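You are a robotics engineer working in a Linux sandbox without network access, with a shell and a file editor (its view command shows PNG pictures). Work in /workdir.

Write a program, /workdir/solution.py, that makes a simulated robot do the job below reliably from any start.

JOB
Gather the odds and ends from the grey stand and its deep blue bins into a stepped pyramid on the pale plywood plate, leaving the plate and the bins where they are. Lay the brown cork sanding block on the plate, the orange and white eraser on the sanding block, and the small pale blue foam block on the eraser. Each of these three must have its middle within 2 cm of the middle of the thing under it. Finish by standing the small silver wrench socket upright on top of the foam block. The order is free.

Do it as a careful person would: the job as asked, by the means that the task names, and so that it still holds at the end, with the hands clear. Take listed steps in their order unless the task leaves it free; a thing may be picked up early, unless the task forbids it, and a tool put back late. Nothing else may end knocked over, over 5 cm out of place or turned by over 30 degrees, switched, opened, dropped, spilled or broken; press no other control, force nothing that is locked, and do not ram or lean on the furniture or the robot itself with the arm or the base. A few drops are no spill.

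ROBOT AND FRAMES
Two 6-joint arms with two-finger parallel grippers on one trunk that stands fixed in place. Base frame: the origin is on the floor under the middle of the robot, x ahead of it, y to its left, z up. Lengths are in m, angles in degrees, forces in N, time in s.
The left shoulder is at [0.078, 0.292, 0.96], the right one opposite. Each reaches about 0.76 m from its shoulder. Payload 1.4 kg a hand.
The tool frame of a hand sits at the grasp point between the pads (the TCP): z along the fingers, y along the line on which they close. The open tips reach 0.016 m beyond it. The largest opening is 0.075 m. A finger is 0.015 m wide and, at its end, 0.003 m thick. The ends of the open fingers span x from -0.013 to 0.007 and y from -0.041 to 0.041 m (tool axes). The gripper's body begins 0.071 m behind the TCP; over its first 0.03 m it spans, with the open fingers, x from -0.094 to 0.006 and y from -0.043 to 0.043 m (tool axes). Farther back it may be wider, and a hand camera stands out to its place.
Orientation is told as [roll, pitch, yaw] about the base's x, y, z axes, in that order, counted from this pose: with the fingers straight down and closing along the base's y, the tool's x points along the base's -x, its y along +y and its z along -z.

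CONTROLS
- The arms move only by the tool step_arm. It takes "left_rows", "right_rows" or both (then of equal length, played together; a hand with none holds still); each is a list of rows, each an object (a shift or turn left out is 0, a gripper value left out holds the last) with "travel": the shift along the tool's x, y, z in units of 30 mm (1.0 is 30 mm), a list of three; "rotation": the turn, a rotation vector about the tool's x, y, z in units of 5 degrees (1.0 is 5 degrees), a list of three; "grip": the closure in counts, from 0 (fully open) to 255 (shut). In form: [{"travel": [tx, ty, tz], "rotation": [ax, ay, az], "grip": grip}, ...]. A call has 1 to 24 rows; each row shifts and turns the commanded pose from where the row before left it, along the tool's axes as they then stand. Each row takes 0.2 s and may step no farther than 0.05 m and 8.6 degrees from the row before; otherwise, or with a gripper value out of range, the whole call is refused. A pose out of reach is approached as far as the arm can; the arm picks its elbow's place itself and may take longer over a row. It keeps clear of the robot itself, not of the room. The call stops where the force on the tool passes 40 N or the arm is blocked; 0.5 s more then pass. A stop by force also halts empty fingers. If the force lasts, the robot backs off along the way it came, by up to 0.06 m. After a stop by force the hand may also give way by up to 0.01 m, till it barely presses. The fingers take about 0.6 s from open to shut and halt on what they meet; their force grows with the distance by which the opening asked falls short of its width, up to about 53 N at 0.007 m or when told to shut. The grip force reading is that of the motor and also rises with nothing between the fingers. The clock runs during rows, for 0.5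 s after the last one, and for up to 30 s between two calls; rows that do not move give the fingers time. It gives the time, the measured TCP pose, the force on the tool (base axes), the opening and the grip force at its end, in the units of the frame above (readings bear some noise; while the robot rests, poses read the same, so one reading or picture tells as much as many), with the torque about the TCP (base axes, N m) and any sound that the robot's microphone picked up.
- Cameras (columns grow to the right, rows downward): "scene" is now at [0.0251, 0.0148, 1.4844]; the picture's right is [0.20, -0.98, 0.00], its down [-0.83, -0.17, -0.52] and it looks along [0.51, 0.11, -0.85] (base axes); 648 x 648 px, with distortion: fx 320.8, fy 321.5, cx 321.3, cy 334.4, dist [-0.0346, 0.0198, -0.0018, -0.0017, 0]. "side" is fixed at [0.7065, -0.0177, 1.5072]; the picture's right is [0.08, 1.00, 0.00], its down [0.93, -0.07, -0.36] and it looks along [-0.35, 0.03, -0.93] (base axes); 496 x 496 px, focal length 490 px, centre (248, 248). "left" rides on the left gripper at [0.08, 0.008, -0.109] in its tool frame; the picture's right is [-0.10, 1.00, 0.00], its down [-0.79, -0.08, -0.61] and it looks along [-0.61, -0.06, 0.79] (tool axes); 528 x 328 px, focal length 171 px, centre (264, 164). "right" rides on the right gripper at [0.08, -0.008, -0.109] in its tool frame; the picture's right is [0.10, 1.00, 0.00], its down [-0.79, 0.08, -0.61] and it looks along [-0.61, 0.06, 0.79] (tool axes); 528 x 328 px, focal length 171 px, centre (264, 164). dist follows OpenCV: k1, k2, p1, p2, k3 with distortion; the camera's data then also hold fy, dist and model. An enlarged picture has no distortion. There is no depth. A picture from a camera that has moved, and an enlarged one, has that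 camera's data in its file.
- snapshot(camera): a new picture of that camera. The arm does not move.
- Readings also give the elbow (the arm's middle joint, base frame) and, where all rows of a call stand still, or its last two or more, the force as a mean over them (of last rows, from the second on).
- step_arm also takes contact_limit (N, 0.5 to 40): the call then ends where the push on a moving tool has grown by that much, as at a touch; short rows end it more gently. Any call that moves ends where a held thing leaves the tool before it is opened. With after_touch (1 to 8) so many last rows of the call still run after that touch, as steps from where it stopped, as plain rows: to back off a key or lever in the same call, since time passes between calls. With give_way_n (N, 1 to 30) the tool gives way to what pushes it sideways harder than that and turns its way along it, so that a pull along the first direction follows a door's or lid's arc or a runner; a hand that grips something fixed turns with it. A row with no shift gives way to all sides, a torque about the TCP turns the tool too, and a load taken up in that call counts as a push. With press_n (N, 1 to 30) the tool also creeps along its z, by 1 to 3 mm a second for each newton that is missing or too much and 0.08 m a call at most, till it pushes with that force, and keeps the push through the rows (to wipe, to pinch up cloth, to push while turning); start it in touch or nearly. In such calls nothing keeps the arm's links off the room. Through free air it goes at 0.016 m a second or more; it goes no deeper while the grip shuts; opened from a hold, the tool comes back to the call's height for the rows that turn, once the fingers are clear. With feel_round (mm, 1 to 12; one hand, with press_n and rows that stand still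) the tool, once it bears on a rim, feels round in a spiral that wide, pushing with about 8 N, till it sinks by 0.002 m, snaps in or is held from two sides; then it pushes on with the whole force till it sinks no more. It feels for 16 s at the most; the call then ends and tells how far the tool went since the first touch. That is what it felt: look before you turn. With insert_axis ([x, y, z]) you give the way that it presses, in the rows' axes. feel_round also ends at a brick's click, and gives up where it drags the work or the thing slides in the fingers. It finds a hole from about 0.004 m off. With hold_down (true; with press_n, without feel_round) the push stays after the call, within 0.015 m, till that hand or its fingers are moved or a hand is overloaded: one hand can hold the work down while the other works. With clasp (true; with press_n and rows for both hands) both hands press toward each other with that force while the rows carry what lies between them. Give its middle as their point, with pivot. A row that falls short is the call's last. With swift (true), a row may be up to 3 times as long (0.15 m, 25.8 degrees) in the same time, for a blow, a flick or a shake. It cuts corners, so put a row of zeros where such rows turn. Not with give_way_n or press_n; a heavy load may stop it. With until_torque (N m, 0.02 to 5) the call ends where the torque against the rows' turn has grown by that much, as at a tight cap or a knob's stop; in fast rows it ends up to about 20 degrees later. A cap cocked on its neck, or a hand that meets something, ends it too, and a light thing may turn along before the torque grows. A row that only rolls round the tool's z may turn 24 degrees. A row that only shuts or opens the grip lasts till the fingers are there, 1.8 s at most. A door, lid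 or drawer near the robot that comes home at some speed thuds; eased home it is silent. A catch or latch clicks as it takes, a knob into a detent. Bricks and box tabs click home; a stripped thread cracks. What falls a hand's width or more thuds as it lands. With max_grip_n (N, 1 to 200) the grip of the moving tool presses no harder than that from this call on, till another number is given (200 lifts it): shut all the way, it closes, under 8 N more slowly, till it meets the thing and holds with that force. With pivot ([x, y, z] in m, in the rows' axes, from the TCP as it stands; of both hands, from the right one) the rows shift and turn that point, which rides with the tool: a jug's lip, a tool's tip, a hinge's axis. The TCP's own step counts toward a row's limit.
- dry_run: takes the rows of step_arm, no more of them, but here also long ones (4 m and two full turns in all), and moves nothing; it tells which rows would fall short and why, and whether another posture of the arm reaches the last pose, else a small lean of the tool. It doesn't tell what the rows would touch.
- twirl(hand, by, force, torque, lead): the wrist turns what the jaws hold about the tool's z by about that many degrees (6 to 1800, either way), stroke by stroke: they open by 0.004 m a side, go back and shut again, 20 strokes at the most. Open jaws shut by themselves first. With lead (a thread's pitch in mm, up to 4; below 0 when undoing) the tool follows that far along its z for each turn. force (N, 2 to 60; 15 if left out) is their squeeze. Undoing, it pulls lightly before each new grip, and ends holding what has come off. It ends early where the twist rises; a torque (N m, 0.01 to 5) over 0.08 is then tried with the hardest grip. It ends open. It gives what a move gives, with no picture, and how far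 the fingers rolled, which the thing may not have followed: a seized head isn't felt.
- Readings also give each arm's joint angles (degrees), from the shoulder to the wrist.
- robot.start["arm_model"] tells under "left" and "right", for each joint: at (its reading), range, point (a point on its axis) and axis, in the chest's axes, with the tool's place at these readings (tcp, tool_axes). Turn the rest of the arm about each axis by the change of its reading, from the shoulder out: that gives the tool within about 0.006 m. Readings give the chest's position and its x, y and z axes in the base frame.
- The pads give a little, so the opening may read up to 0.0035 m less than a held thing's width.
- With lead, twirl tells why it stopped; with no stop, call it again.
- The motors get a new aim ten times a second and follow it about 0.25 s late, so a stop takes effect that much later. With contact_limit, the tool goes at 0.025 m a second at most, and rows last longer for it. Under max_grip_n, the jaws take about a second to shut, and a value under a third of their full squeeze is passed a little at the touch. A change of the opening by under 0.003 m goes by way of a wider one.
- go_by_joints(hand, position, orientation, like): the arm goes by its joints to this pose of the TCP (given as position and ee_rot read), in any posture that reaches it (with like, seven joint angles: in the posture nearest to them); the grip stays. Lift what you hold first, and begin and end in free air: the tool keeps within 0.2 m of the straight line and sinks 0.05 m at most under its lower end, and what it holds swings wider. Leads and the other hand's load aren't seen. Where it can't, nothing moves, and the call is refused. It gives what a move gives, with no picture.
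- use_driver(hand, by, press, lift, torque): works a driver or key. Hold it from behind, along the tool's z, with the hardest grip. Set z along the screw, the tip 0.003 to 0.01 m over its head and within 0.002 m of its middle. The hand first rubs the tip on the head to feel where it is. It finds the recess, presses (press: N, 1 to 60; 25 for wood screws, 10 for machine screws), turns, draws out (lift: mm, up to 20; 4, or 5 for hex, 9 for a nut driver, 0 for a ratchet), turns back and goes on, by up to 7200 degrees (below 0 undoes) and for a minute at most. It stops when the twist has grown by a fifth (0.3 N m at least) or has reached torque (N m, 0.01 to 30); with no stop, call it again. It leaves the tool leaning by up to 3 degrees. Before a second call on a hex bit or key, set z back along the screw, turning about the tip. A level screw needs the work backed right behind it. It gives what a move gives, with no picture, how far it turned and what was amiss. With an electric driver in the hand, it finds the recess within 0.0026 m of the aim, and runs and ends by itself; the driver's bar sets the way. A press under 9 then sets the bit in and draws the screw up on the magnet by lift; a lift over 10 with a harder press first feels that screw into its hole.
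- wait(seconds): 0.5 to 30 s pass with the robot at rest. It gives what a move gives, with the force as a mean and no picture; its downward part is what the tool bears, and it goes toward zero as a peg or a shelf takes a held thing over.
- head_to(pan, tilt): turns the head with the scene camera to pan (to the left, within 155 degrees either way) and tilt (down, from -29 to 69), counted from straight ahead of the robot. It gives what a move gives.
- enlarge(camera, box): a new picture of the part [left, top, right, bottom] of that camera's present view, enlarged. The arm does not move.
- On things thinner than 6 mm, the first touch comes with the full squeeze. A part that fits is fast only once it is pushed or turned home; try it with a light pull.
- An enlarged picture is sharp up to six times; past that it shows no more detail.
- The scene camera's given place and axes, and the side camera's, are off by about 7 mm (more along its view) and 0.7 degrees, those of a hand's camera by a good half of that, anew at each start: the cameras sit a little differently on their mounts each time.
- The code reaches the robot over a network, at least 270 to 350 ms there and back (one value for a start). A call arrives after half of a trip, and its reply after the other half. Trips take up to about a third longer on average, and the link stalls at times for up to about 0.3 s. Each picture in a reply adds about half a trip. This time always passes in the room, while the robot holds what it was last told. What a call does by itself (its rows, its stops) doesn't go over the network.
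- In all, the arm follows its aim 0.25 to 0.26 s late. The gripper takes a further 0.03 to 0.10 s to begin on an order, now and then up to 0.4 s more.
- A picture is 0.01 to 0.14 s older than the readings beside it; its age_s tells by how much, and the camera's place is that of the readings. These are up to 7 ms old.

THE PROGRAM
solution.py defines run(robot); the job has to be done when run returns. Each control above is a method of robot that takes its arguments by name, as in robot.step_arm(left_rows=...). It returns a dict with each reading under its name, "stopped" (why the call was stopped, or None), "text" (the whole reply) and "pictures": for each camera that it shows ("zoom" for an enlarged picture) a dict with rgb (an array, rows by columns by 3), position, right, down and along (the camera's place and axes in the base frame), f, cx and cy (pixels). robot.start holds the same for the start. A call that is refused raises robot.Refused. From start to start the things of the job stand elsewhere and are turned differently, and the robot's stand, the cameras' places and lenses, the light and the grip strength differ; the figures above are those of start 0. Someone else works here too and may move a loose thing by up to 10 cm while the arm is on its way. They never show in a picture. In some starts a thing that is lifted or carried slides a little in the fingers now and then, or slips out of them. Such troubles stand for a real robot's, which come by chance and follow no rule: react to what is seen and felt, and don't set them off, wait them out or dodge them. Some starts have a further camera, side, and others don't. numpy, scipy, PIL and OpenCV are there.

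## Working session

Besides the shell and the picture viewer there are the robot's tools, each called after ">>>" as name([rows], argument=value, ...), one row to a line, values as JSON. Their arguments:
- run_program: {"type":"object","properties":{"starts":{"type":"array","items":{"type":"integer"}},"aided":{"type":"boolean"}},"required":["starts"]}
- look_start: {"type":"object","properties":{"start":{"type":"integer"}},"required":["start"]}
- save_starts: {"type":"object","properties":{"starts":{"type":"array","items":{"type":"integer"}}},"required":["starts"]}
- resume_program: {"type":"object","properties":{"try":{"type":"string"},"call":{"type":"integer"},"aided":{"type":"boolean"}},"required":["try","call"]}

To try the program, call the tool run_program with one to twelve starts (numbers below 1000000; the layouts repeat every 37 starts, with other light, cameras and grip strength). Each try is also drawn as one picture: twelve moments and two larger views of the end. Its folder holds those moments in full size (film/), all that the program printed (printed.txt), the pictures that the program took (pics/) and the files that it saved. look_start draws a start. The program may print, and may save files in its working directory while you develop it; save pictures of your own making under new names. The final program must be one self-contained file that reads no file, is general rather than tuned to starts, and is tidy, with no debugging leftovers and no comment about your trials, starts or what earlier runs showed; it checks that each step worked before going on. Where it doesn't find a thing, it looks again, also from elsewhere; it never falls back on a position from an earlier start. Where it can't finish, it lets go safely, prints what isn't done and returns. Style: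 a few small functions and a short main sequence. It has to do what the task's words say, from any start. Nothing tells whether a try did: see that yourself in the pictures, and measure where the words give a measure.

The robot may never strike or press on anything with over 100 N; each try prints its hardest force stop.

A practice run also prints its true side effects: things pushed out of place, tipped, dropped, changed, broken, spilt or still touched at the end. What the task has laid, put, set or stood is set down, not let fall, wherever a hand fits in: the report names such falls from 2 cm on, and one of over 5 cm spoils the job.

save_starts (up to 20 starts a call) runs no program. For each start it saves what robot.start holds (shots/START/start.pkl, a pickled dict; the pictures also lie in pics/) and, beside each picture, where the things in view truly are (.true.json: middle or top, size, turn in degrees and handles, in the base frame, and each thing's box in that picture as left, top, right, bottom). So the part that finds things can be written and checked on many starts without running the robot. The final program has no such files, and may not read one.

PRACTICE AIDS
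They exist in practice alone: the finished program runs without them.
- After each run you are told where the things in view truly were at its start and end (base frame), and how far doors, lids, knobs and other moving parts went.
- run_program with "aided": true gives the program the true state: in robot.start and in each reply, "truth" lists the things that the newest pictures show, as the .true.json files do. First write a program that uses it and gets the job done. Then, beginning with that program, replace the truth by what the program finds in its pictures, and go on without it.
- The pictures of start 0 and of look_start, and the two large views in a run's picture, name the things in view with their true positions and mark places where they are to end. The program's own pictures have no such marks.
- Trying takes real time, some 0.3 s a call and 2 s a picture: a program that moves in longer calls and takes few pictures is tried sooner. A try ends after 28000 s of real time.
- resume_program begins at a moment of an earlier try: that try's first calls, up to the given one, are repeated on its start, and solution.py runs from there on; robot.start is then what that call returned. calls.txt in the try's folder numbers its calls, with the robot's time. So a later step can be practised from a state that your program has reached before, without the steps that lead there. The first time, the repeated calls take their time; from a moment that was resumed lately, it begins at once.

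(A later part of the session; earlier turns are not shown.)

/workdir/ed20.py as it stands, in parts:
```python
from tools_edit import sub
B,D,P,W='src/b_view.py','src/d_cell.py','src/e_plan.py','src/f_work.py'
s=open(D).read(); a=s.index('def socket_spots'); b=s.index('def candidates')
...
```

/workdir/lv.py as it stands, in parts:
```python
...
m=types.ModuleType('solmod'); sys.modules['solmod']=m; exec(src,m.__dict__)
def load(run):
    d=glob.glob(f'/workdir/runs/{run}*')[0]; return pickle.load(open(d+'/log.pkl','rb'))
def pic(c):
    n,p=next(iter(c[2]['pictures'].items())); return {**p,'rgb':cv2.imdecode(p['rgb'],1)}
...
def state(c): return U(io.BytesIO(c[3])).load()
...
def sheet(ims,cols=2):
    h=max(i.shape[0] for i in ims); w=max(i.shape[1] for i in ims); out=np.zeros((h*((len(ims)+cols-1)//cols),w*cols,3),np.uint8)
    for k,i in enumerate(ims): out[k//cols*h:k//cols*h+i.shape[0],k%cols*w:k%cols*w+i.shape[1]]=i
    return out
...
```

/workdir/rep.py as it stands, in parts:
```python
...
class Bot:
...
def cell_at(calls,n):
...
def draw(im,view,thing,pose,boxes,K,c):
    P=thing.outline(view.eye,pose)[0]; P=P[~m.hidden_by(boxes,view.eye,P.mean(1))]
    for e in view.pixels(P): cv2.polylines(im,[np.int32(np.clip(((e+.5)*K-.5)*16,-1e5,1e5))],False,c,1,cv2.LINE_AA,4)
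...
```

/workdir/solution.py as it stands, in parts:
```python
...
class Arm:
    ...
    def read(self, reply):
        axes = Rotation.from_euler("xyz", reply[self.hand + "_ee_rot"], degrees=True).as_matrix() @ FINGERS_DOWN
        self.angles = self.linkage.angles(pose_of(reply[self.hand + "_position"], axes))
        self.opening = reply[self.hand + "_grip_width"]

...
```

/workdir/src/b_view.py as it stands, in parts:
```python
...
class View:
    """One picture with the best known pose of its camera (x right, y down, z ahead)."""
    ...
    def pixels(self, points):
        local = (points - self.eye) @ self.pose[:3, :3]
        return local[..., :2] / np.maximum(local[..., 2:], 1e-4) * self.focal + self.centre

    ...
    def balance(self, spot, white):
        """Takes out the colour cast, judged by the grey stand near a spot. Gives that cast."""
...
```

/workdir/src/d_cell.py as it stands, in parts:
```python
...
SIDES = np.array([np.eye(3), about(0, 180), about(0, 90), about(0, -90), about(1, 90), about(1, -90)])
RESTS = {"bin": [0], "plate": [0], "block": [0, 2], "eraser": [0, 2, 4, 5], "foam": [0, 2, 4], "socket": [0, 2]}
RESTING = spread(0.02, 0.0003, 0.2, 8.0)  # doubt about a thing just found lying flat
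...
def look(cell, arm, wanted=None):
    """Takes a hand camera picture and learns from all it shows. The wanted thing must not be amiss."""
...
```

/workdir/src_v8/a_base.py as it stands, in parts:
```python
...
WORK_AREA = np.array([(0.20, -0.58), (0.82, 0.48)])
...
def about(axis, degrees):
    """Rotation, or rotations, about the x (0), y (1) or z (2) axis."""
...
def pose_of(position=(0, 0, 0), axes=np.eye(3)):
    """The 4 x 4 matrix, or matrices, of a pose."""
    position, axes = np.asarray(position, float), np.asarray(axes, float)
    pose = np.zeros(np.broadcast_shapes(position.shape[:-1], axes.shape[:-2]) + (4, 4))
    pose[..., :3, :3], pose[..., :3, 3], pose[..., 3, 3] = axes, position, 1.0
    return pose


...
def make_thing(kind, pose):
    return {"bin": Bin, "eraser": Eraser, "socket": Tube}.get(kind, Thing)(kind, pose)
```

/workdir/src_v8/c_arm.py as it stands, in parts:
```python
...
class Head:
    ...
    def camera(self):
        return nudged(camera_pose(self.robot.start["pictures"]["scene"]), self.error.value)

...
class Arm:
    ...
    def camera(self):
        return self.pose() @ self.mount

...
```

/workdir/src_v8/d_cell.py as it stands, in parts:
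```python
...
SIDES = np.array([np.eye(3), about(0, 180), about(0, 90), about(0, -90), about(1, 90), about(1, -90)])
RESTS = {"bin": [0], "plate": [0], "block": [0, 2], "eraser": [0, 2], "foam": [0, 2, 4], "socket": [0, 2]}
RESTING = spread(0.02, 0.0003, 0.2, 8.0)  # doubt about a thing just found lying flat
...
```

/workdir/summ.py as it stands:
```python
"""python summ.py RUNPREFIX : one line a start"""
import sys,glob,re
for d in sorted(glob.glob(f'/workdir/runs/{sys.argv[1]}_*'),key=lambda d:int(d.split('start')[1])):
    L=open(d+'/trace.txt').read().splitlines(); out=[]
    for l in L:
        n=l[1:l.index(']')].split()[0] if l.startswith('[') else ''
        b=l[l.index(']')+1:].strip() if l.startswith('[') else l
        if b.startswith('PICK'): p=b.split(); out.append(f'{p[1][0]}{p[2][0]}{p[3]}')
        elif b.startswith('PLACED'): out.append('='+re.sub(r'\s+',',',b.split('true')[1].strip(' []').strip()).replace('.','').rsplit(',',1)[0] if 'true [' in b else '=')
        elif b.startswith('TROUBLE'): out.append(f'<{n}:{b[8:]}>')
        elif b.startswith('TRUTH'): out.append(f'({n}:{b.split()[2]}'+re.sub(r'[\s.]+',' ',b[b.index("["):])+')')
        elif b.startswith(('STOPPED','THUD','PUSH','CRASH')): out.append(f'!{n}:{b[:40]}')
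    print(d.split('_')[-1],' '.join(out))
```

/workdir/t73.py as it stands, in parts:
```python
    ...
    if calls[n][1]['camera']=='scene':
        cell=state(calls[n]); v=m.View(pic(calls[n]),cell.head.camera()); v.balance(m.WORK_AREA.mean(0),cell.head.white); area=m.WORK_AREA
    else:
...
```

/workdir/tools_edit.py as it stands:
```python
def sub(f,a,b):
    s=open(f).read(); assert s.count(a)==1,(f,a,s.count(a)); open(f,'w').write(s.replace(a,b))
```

View /tmp/lv.png

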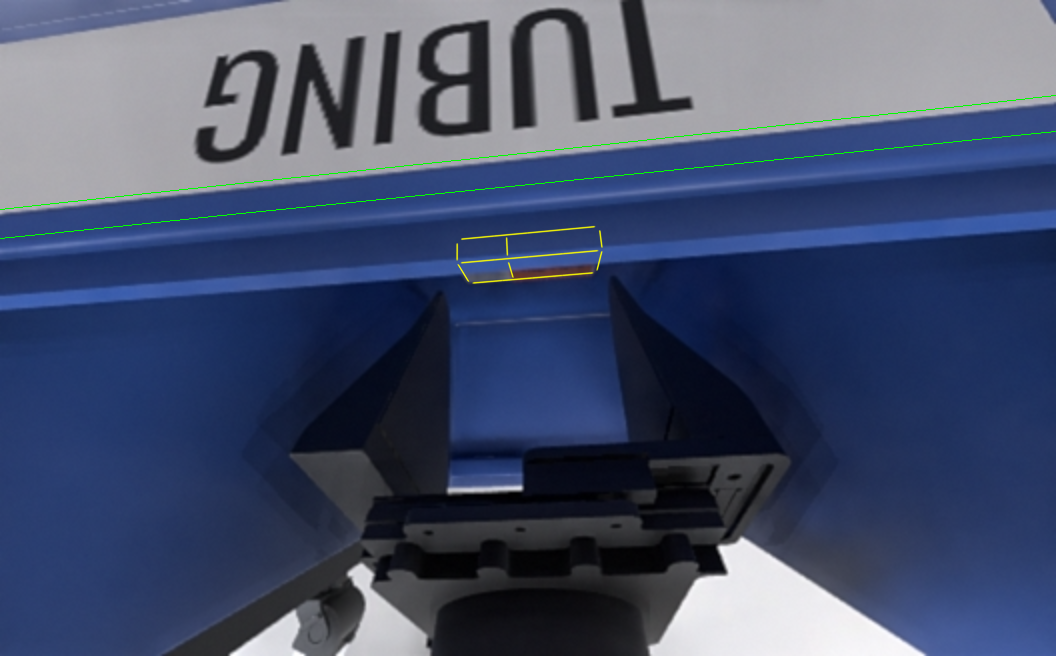

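```bash
cd /workdir && sed -i "s/cell=state(calls\[n\]); v=m.View/cell=state(calls[n]); cell.head.robot=Bot(calls,n); v=m.View/" t73.py && python t73.py 030_start85 eraser 83 86 88 90 92 100 110 137
```

```text
83 0.2s []
86 1.1s []
88 0.3s []
90 1.0s [('1.83', array([393., 160., 635.]), array([1., 0., 0.])), ('1.77', array([372., 165., 610.]), array([0., 0., 1.])), ('1.77', array([371., 165., 610.]), array([0., 0., 1.])), ('1.44', array([413., 159., 635.]), array([-1.,  0.,  0.]))]
92 1.1s [('0.95', array([416., 168., 635.]), array([1., 0., 0.]))]
100 0.4s []
110 0.3s []
137 1.1s [('0.94', array([442., -67., 653.]), array([0., 1., 0.]))]
```

```bash
cd /workdir && cat > t74.py <<'E'
import sys
from rep import *
np.set_printoptions(precision=2,suppress=True,linewidth=200)
calls,fits=load('030_start85'); ims=[]
for n in (83,86,88,90,92,100,110,114):
    if calls[n][1]['camera']=='scene':
        cell=state(calls[n]); cell.head.robot=Bot(calls,n); v=m.View(pic(calls[n]),cell.head.camera()); v.balance(m.WORK_AREA.mean(0),cell.head.white)
    else: cell,arm=cell_at(calls,n); v=m.look(cell,arm)
    t=m.make_thing('eraser',m.pose_of((.41,.16,.635),m.about(2,30)@m.SIDES[5]))
    K=6; im=cv2.resize(v.rgb[...,::-1].astype(np.uint8),None,fx=K,fy=K,interpolation=cv2.INTER_CUBIC); draw(im,v,t,t.pose,[],K,(0,255,255))
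    c0=np.int32(v.pixels(t.middle)*K).clip(170,np.array(im.shape[1::-1])-170); x=im[c0[1]-170:c0[1]+170,c0[0]-170:c0[0]+170].copy(); cv2.putText(x,str(n),(4,16),0,.5,(0,255,255),1); ims.append(x)
cv2.imwrite('/tmp/lv.png',sheet(ims,4))
E
python t74.py
```

```text
(no output)
```

View /tmp/lv.png

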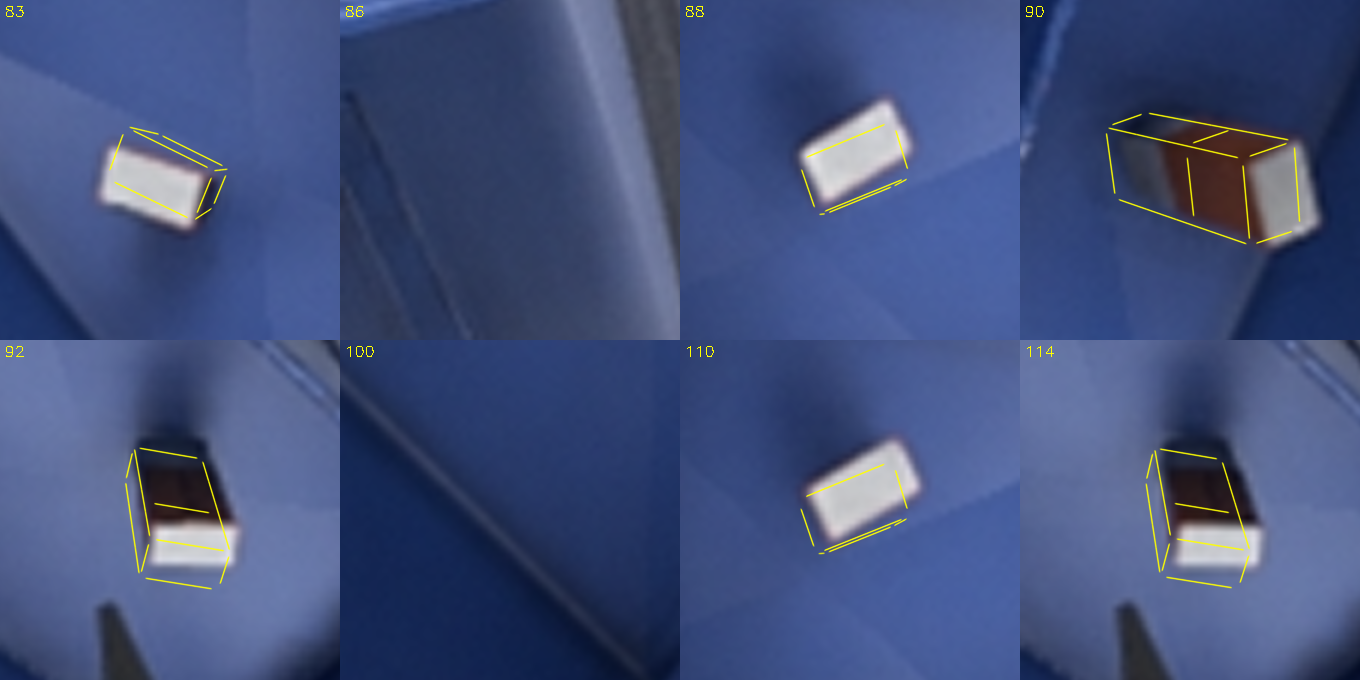

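```bash
cd /workdir && python - <<'E'
from tools_edit import sub
sub('src/d_cell.py','''"eraser": [0, 2, 4, 5], "foam"''','''"eraser": [0, 2], "foam"''')
E
./build.sh; python -c "import ast;ast.parse(open('solution.py').read())"
```

```text
1979 solution.py
```

>>> run_program(starts=[85,88,91,96,97,98,99,100,101,102,103,104], aided=true)

```text
start 85: the program ran to its end; ended at 243 s after 118 calls; force stops 0; side effects: none; picture: runs/031_start85/film.png
truly, at the start (base frame, m): sanding block middle [0.674, -0.02, 0.615], turned 180.0 degrees; plywood hatch blank middle [0.471, -0.115, 0.606], turned -86.0 degrees; eraser middle [0.437, 0.152, 0.61], turned 180.0 degrees; foam offcut middle [0.607, 0.132, 0.615], turned 180.0 degrees; wrench socket middle [0.394, -0.185, 0.614], turned -35.0 degrees; tubing bin middle [0.437, 0.152, 0.662], turned 180.0 degrees; spares bin middle [0.607, 0.152, 0.662], turned 180.0 degrees; maroon dust sheet middle [0.347, 0.501, 0.67], its own corners [[0.671, 0.532, 0.372], [0.042, 0.516, 0.382], [0.008, 0.474, 0.484], [0.666, 0.474, 0.492]], 7% lying open
truly, at the end (base frame, m): sanding block middle [0.477, -0.111, 0.627], turned -92.0 degrees; plywood hatch blank middle [0.471, -0.115, 0.606], turned -86.0 degrees; eraser middle [0.476, -0.111, 0.648], turned -91.0 degrees; foam offcut middle [0.48, -0.114, 0.664], turned -91.0 degrees; wrench socket middle [0.482, -0.114, 0.689], turned -39.0 degrees
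The stack stands.

start 88: the program ran to its end; ended at 210 s after 114 calls; force stops 0; side effects: none; picture: runs/031_start88/film.png
truly, at the start (base frame, m): sanding block middle [0.672, -0.074, 0.615], turned 180.0 degrees; plywood hatch blank middle [0.383, -0.071, 0.606], turned -5.0 degrees; eraser middle [0.337, 0.266, 0.61], turned 180.0 degrees; foam offcut middle [0.507, 0.246, 0.615], turned 180.0 degrees; wrench socket middle [0.518, -0.1, 0.614], turned -80.0 degrees; tubing bin middle [0.337, 0.266, 0.662], turned 180.0 degrees; spares bin middle [0.507, 0.266, 0.662], turned 180.0 degrees; maroon dust sheet middle [0.247, 0.501, 0.67], its own corners [[0.571, 0.532, 0.372], [-0.058, 0.516, 0.382], [-0.092, 0.474, 0.484], [0.566, 0.474, 0.492]], 7% lying open
truly, at the end (base frame, m): sanding block middle [0.385, -0.07, 0.627], turned 145.0 degrees; plywood hatch blank middle [0.383, -0.071, 0.606], turned -5.0 degrees; eraser middle [0.386, -0.068, 0.648], turned 146.0 degrees; foam offcut middle [0.387, -0.067, 0.664], turned 145.0 degrees; wrench socket middle [0.388, -0.068, 0.689], turned -64.0 degrees
the socket is not where it was
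The stack stands.

start 91: the program ran to its end; ended at 369 s after 152 calls; force stops 0; side effects: none; picture: runs/031_start91/film.png
truly, at the start (base frame, m): sanding block middle [0.698, 0.001, 0.615], turned 180.0 degrees; plywood hatch blank middle [0.509, -0.016, 0.606], turned -82.0 degrees; eraser middle [0.4, 0.2, 0.61], turned 180.0 degrees; foam offcut middle [0.57, 0.18, 0.615], turned 180.0 degrees; wrench socket middle [0.607, -0.099, 0.614], turned -103.0 degrees; tubing bin middle [0.4, 0.2, 0.662], turned 180.0 degrees; spares bin middle [0.57, 0.2, 0.662], turned 180.0 degrees; maroon dust sheet middle [0.347, 0.501, 0.67], its own corners [[0.671, 0.532, 0.372], [0.042, 0.516, 0.382], [0.008, 0.474, 0.484], [0.666, 0.474, 0.492]], 7% lying open
truly, at the end (base frame, m): sanding block middle [0.512, -0.014, 0.627], turned -82.0 degrees; plywood hatch blank middle [0.509, -0.016, 0.606], turned -82.0 degrees; eraser middle [0.512, -0.013, 0.648], turned 113.0 degrees; foam offcut middle [0.514, -0.015, 0.664], turned -81.0 degrees; wrench socket middle [0.512, -0.015, 0.689], turned -125.0 degrees
the eraser has been moved
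the left arm stopped: stopped in row 8 (left hand): the held thing left the tool; the commanded pose is now the measured one
the eraser has slipped out of the fingers
The stack stands.

start 96: the program ran to its end; ended at 244 s after 119 calls; force stops 0; side effects: none; picture: runs/031_start96/film.png
truly, at the start (base frame, m): sanding block middle [0.664, -0.076, 0.615], turned 180.0 degrees; plywood hatch blank middle [0.415, -0.003, 0.606], turned 124.0 degrees; eraser middle [0.337, 0.236, 0.61], turned 180.0 degrees; foam offcut middle [0.507, 0.216, 0.615], turned 180.0 degrees; wrench socket middle [0.427, -0.188, 0.614], turned 173.0 degrees; tubing bin middle [0.337, 0.236, 0.662], turned 180.0 degrees; spares bin middle [0.507, 0.236, 0.662], turned 180.0 degrees; maroon dust sheet middle [0.247, 0.501, 0.67], its own corners [[0.571, 0.532, 0.372], [-0.058, 0.516, 0.382], [-0.092, 0.474, 0.484], [0.566, 0.474, 0.492]], 7% lying open; blue parts bin middle [0.736, 0.241, 0.637], turned -169.0 degrees
truly, at the end (base frame, m): sanding block middle [0.416, -0.007, 0.627], turned -56.0 degrees; plywood hatch blank middle [0.415, -0.003, 0.606], turned 124.0 degrees; eraser middle [0.418, -0.009, 0.648], turned 125.0 degrees; foam offcut middle [0.417, -0.011, 0.664], turned 125.0 degrees; wrench socket middle [0.418, -0.011, 0.689], turned 175.0 degrees; tubing bin middle [0.337, 0.236, 0.662], turned 180.0 degrees
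the fingers did not close on the eraser
The stack stands.

start 97: the program ran to its end; ended at 267 s after 136 calls; force stops 0; side effects: none; picture: runs/031_start97/film.png
truly, at the start (base frame, m): sanding block middle [0.627, -0.003, 0.615], turned 180.0 degrees; plywood hatch blank middle [0.404, -0.07, 0.606], turned 163.0 degrees; eraser middle [0.387, 0.21, 0.61], turned 180.0 degrees; foam offcut middle [0.557, 0.19, 0.615], turned 180.0 degrees; wrench socket middle [0.551, -0.18, 0.614], turned -140.0 degrees; tubing bin middle [0.387, 0.21, 0.662], turned 180.0 degrees; spares bin middle [0.557, 0.21, 0.662], turned 180.0 degrees; maroon dust sheet middle [0.296, 0.452, 0.67], its own corners [[0.617, 0.487, 0.369], [-0.011, 0.471, 0.392], [-0.037, 0.44, 0.469], [0.619, 0.422, 0.493]], 8% lying open
truly, at the end (base frame, m): sanding block middle [0.402, -0.072, 0.627], turned 162.0 degrees; plywood hatch blank middle [0.404, -0.07, 0.606], turned 163.0 degrees; eraser middle [0.401, -0.068, 0.648], turned 162.0 degrees; foam offcut middle [0.403, -0.071, 0.664], turned 162.0 degrees; wrench socket middle [0.404, -0.069, 0.689], turned -119.0 degrees; maroon dust sheet middle [0.296, 0.452, 0.67], its own corners [[0.617, 0.487, 0.369], [-0.011, 0.471, 0.392], [-0.037, 0.44, 0.469], [0.619, 0.422, 0.493]], 8% lying open; tubing bin middle [0.387, 0.21, 0.662], turned 180.0 degrees
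the right arm stopped: stopped in row 6 (right hand): the held thing left the tool; the commanded pose is now the measured one
the block has slipped out of the fingers
The stack stands.

start 98: the program ran to its end; ended at 193 s after 98 calls; force stops 0; side effects: none; picture: runs/031_start98/film.png
truly, at the start (base frame, m): sanding block middle [0.667, 0.155, 0.615], turned 180.0 degrees; plywood hatch blank middle [0.402, 0.112, 0.606], turned 155.0 degrees; eraser middle [0.387, 0.328, 0.61], turned 180.0 degrees; foam offcut middle [0.557, 0.308, 0.615], turned 180.0 degrees; wrench socket middle [0.523, -0.105, 0.614], turned -150.0 degrees; tubing bin middle [0.387, 0.328, 0.662], turned 180.0 degrees; maroon dust sheet middle [0.297, 0.501, 0.67], its own corners [[0.621, 0.532, 0.372], [-0.008, 0.516, 0.382], [-0.042, 0.474, 0.484], [0.616, 0.474, 0.492]], 7% lying open; spares bin middle [0.557, 0.328, 0.662], turned 180.0 degrees
truly, at the end (base frame, m): sanding block middle [0.408, 0.109, 0.627], turned 152.0 degrees; plywood hatch blank middle [0.402, 0.112, 0.606], turned 155.0 degrees; eraser middle [0.408, 0.108, 0.648], turned 152.0 degrees; foam offcut middle [0.408, 0.108, 0.664], turned 152.0 degrees; wrench socket middle [0.408, 0.109, 0.689], turned -130.0 degrees; tubing bin middle [0.387, 0.328, 0.662], turned 180.0 degrees
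The stack stands.

start 99: the program ran to its end; ended at 225 s after 100 calls; force stops 0; side effects: none; picture: runs/031_start99/film.png
truly, at the start (base frame, m): sanding block middle [0.602, -0.436, 0.615], turned 135.0 degrees; plywood hatch blank middle [0.34, -0.197, 0.606], turned 111.0 degrees; eraser middle [0.499, -0.048, 0.61], turned 135.0 degrees; foam offcut middle [0.605, -0.182, 0.615], turned 135.0 degrees; wrench socket middle [0.338, -0.379, 0.614], turned -105.0 degrees; tubing bin middle [0.499, -0.048, 0.662], turned 135.0 degrees; spares bin middle [0.619, -0.168, 0.662], turned 135.0 degrees; maroon dust sheet middle [0.599, 0.18, 0.67], its own corners [[0.851, -0.027, 0.372], [0.395, 0.406, 0.382], [0.34, 0.4, 0.484], [0.806, -0.065, 0.492]], 7% lying open
truly, at the end (base frame, m): sanding block middle [0.341, -0.199, 0.627], turned 127.0 degrees; plywood hatch blank middle [0.34, -0.197, 0.606], turned 111.0 degrees; eraser middle [0.339, -0.199, 0.648], turned 127.0 degrees; foam offcut middle [0.341, -0.196, 0.664], turned 155.0 degrees; wrench socket middle [0.34, -0.195, 0.689], turned -105.0 degrees
the foam is not where it was
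The stack stands.

start 100: the program ran to its end; ended at 234 s after 111 calls; force stops 0; side effects: none; picture: runs/031_start100/film.png
truly, at the start (base frame, m): sanding block middle [0.69, -0.153, 0.615], turned 180.0 degrees; plywood hatch blank middle [0.496, -0.056, 0.606], turned 100.0 degrees; eraser middle [0.387, 0.169, 0.61], turned 180.0 degrees; foam offcut middle [0.557, 0.149, 0.615], turned 180.0 degrees; wrench socket middle [0.405, -0.182, 0.614], turned -94.0 degrees; tubing bin middle [0.387, 0.169, 0.662], turned 180.0 degrees; spares bin middle [0.557, 0.169, 0.662], turned 180.0 degrees; maroon dust sheet middle [0.297, 0.501, 0.67], its own corners [[0.621, 0.532, 0.372], [-0.008, 0.516, 0.382], [-0.042, 0.474, 0.484], [0.616, 0.474, 0.492]], 7% lying open
truly, at the end (base frame, m): sanding block middle [0.496, -0.053, 0.627], turned -80.0 degrees; plywood hatch blank middle [0.496, -0.056, 0.606], turned 100.0 degrees; eraser middle [0.496, -0.055, 0.648], turned -79.0 degrees; foam offcut middle [0.499, -0.058, 0.664], turned -80.0 degrees; wrench socket middle [0.497, -0.058, 0.689], turned -92.0 degrees
The stack stands.

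start 101: the program ran to its end; ended at 254 s after 131 calls; force stops 0; side effects: none; picture: runs/031_start101/film.png
truly, at the start (base frame, m): sanding block middle [0.673, -0.025, 0.615], turned 180.0 degrees; plywood hatch blank middle [0.511, -0.111, 0.606], turned -17.0 degrees; eraser middle [0.387, 0.24, 0.61], turned 180.0 degrees; foam offcut middle [0.557, 0.22, 0.615], turned 180.0 degrees; wrench socket middle [0.375, -0.057, 0.614], turned 88.0 degrees; tubing bin middle [0.387, 0.24, 0.662], turned 180.0 degrees; spares bin middle [0.557, 0.24, 0.662], turned 180.0 degrees; maroon dust sheet middle [0.297, 0.501, 0.67], its own corners [[0.621, 0.532, 0.372], [-0.008, 0.516, 0.382], [-0.042, 0.474, 0.484], [0.616, 0.474, 0.492]], 7% lying open
truly, at the end (base frame, m): sanding block middle [0.51, -0.111, 0.627], turned 162.0 degrees; plywood hatch blank middle [0.511, -0.111, 0.606], turned -17.0 degrees; eraser middle [0.511, -0.111, 0.648], turned 161.0 degrees; foam offcut middle [0.514, -0.112, 0.664], turned -140.0 degrees; wrench socket middle [0.515, -0.114, 0.689], turned 59.0 degrees
The stack stands.

start 102: the program ran to its end; ended at 202 s after 98 calls; force stops 0; side effects: none; picture: runs/031_start102/film.png
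truly, at the start (base frame, m): sanding block middle [0.685, -0.042, 0.615], turned 180.0 degrees; plywood hatch blank middle [0.476, 0.067, 0.606], turned -29.0 degrees; eraser middle [0.387, 0.276, 0.61], turned 180.0 degrees; foam offcut middle [0.557, 0.256, 0.615], turned 180.0 degrees; wrench socket middle [0.437, -0.189, 0.614], turned 51.0 degrees; tubing bin middle [0.387, 0.276, 0.662], turned 180.0 degrees; spares bin middle [0.557, 0.276, 0.662], turned 180.0 degrees; maroon dust sheet middle [0.297, 0.501, 0.67], its own corners [[0.621, 0.532, 0.372], [-0.008, 0.516, 0.382], [-0.042, 0.474, 0.484], [0.616, 0.474, 0.492]], 7% lying open
truly, at the end (base frame, m): sanding block middle [0.474, 0.066, 0.627], turned -180.0 degrees; plywood hatch blank middle [0.476, 0.067, 0.606], turned -29.0 degrees; eraser middle [0.477, 0.063, 0.648], turned 179.0 degrees; foam offcut middle [0.478, 0.062, 0.664], turned 178.0 degrees; wrench socket middle [0.478, 0.061, 0.689], turned 90.0 degrees; tubing bin middle [0.387, 0.276, 0.662], turned 180.0 degrees
The stack stands.

start 103: the program ran to its end; ended at 193 s after 103 calls; force stops 0; side effects: none; picture: runs/031_start103/film.png
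truly, at the start (base frame, m): sanding block middle [0.563, -0.118, 0.615], turned 180.0 degrees; plywood hatch blank middle [0.384, -0.054, 0.606], turned -155.0 degrees; eraser middle [0.345, 0.15, 0.61], turned 180.0 degrees; foam offcut middle [0.515, 0.13, 0.615], turned 180.0 degrees; wrench socket middle [0.372, -0.166, 0.614], turned -40.0 degrees; tubing bin middle [0.345, 0.15, 0.662], turned 180.0 degrees; spares bin middle [0.515, 0.15, 0.662], turned 180.0 degrees; maroon dust sheet middle [0.296, 0.452, 0.67], its own corners [[0.617, 0.487, 0.37], [-0.013, 0.471, 0.39], [-0.037, 0.437, 0.471], [0.619, 0.422, 0.493]], 8% lying open
truly, at the end (base frame, m): sanding block middle [0.383, -0.055, 0.627], turned -170.0 degrees; plywood hatch blank middle [0.384, -0.054, 0.606], turned -155.0 degrees; eraser middle [0.382, -0.059, 0.648], turned -172.0 degrees; foam offcut middle [0.382, -0.06, 0.664], turned -172.0 degrees; wrench socket middle [0.385, -0.059, 0.689], turned -47.0 degrees
The stack stands.

start 104: the program ran to its end; ended at 204 s after 104 calls; force stops 0; side effects: none; picture: runs/031_start104/film.png
truly, at the start (base frame, m): sanding block middle [0.679, 0.043, 0.615], turned 180.0 degrees; plywood hatch blank middle [0.487, 0.057, 0.606], turned -67.0 degrees; eraser middle [0.387, 0.29, 0.61], turned 180.0 degrees; foam offcut middle [0.557, 0.27, 0.615], turned 180.0 degrees; wrench socket middle [0.449, -0.183, 0.614], turned 58.0 degrees; tubing bin middle [0.387, 0.29, 0.662], turned 180.0 degrees; spares bin middle [0.557, 0.29, 0.662], turned 180.0 degrees; maroon dust sheet middle [0.297, 0.501, 0.67], its own corners [[0.621, 0.532, 0.372], [-0.008, 0.516, 0.382], [-0.042, 0.474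, 0.484], [0.616, 0.474, 0.492]], 7% lying open
truly, at the end (base frame, m): sanding block middle [0.484, 0.056, 0.627], turned 158.0 degrees; plywood hatch blank middle [0.487, 0.057, 0.606], turned -67.0 degrees; eraser middle [0.485, 0.056, 0.648], turned 157.0 degrees; foam offcut middle [0.486, 0.055, 0.664], turned 156.0 degrees; wrench socket middle [0.485, 0.055, 0.689], turned 96.0 degrees; tubing bin middle [0.387, 0.29, 0.662], turned 180.0 degrees
The stack stands.
```

```bash
cd /workdir && cp -r src src_v9 && ls && wc -l src/*.py && python summ.py 031 | head -120
```

```text
base.py
base2.py
build.sh
cal.pkl
clr.py
col.py
collect6.py
dev.py
dry1.py
ed1.py
ed10.py
ed11.py
ed12.py
ed13.py
ed14.py
ed15.py
ed16.py
ed17.py
ed18.py
ed19.py
ed2.py
ed20.py
ed3.py
ed4.py
ed5.py
ed6.py
ed7.py
ed8.py
ed9.py
exp1.py
exp2.py
exp3.py
exp4.py
fr1.py
fr2.py
kin.py
lv.py
manh.py
o1.txt
o2.txt
ov.py
pics
plan0.py
raw.py
rep.py
room1.py
room2.py
room3.py
runs
shots
sk1.py
sk2.py
sk3.py
sk4.py
solution.py
src
src_old
src_v1
src_v2
src_v3
src_v4
src_v5
src_v6
src_v7
src_v8
src_v9
start0
summ.py
t1.py
t10.py
t11.py
t12.py
t13.py
t14.py
t15.py
t16.py
t17.py
t18.py
t19.py
t2.py
t20.py
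t21.py
t22.py
t23.py
t24.py
t25.py
t26.py
t27.py
t28.py
t29.py
t3.py
t30.py
t31.py
t32.py
t33.py
t34.py
t35.py
t36.py
t37.py
t38.py
t39.py
t4.py
t40.py
t41.py
t42.py
t43.py
t44.py
t45.py
t46.py
t47.py
t48.py
t49.py
t5.py
t50.py
t51.py
t52.py
t53.py
t54.py
t55.py
t56.py
t57.py
t58.py
t59.py
t6.py
t60.py
t61.py
t62.py
t63.py
t64.py
t65.py
t66.py
t67.py
t68.py
t69.py
t7.py
t70.py
t71.py
t72.py
t73.py
t74.py
t8.py
t9.py
tail.py
tail_exp.py
tools.py
tools_edit.py
tru.py
zoomv.py
  341 src/a_base.py
  228 src/b_view.py
  293 src/c_arm.py
  299 src/d_cell.py
  316 src/e_plan.py
  380 src/f_work.py
 1857 total
start85 br4.8 (24:block[4 4 1 ] tilt 2) =6,4 el4.3 (50:eraser[ 2 -1 0 ] tilt 0) =-2,-1 fl2.2 (75:foam[ 2 -2 0 ] tilt 1) =3,-3 sr0.1 (104:foam[ 2 1 -1 ] tilt 1) =2,0
start88 br1.7 =2,1 el1.0 (46:eraser[ 1 -2 0 ] tilt 0) =1,2 fl0.4 (69:foam[2 0 0 ] tilt 0) =1,0 sr0.1 (87:socket[-12 -76 0 ] tilt 0) <88:the socket is not where it was> sr0.0 =1,-1
start91 br6.3 =3,2 el2.8 (41:eraser[ 4 62 0 ] tilt 0) <42:the eraser has been moved> el3.7 !67:STOPPED stopped in row 8 (left hand): th <67:the left arm stopped: stopped in row 8 (left hand): the held thing left the tool; the commanded pose is now the measured one> <68:the eraser has slipped out of the fingers> el4.3 (87:eraser[ 2 -3 0 ] tilt 1) =-1,0 fl1.2 (114:foam[-3 -1 0 ] tilt 1) =1,-3 sr1.3 (136:socket[ 0 -2 0 ] tilt 0) (147:foam[2 2 0 ] tilt 0) =-2,0
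start96 br1.3 =1,-4 el1.5 (42:eraser[-22 -59 0 ] tilt 0) <47:the fingers did not close on the eraser> el1.8 =2,-2 fl0.4 (84:foam[3 0 0 ] tilt 0) =-1,-2 sr0.0 =1,0
start97 br1.2 !19:STOPPED stopped in row 6 (right hand): t <19:the right arm stopped: stopped in row 6 (right hand): the held thing left the tool; the commanded pose is now the measured one> (20:block[0 3 0 ] tilt 0) bl1.8 =-2,-2 el1.2 (66:eraser[ 0 -2 0 ] tilt 0) =-1,4 fl0.6 =1,-3 sr0.2 =1,2
start98 bl3.4 (22:block[3 1 1 ] tilt 2) =6,-3 el1.0 (44:eraser[ 1 -2 0 ] tilt 2) =0,-1 fl0.7 (65:foam[2 0 0 ] tilt 0) =0,0 sr0.4 =0,1
start99 br1.2 (15:block[4 2 0 ] tilt 0) =0,-2 er0.9 =-2,0 fr4.3 (55:foam[30 35 0 ] tilt 0) (56:foam[26 30 0 ] tilt 0) <56:the foam is not where it was> (57:foam[5 6 0 ] tilt 0) fr2.5 =2,4 sr0.0 =-1,1
start100 br1.3 =0,3 el3.4 (48:eraser[ 3 -1 0 ] tilt 0) =0,-2 fl1.0 (69:foam[ 2 -1 0 ] tilt 0) =3,-3 sr0.1 =-2,0
start101 br2.3 =-1,0 el0.9 er0.1 =1,0 fl2.1 (92:foam[ 2 -1 0 ] tilt 0) =2,-2 sr0.1 (111:socket[0 2 0 ] tilt 0) =1,-2
start102 br2.8 =-2,-1 el0.9 =3,-3 fl0.8 (59:foam[4 0 0 ] tilt 0) =1,-1 sr0.8 =0,-1
start103 br0.4 =-1,-1 er1.1 =-1,-4 fl0.8 (65:foam[ 3 -1 0 ] tilt 0) =0,-1 sr0.0 =3,1
start104 bl3.1 =-3,-1 el1.3 =1,0 fl1.2 (64:foam[-3 0 1 ] tilt 0) =1,-1 sr0.7 =-1,0
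```

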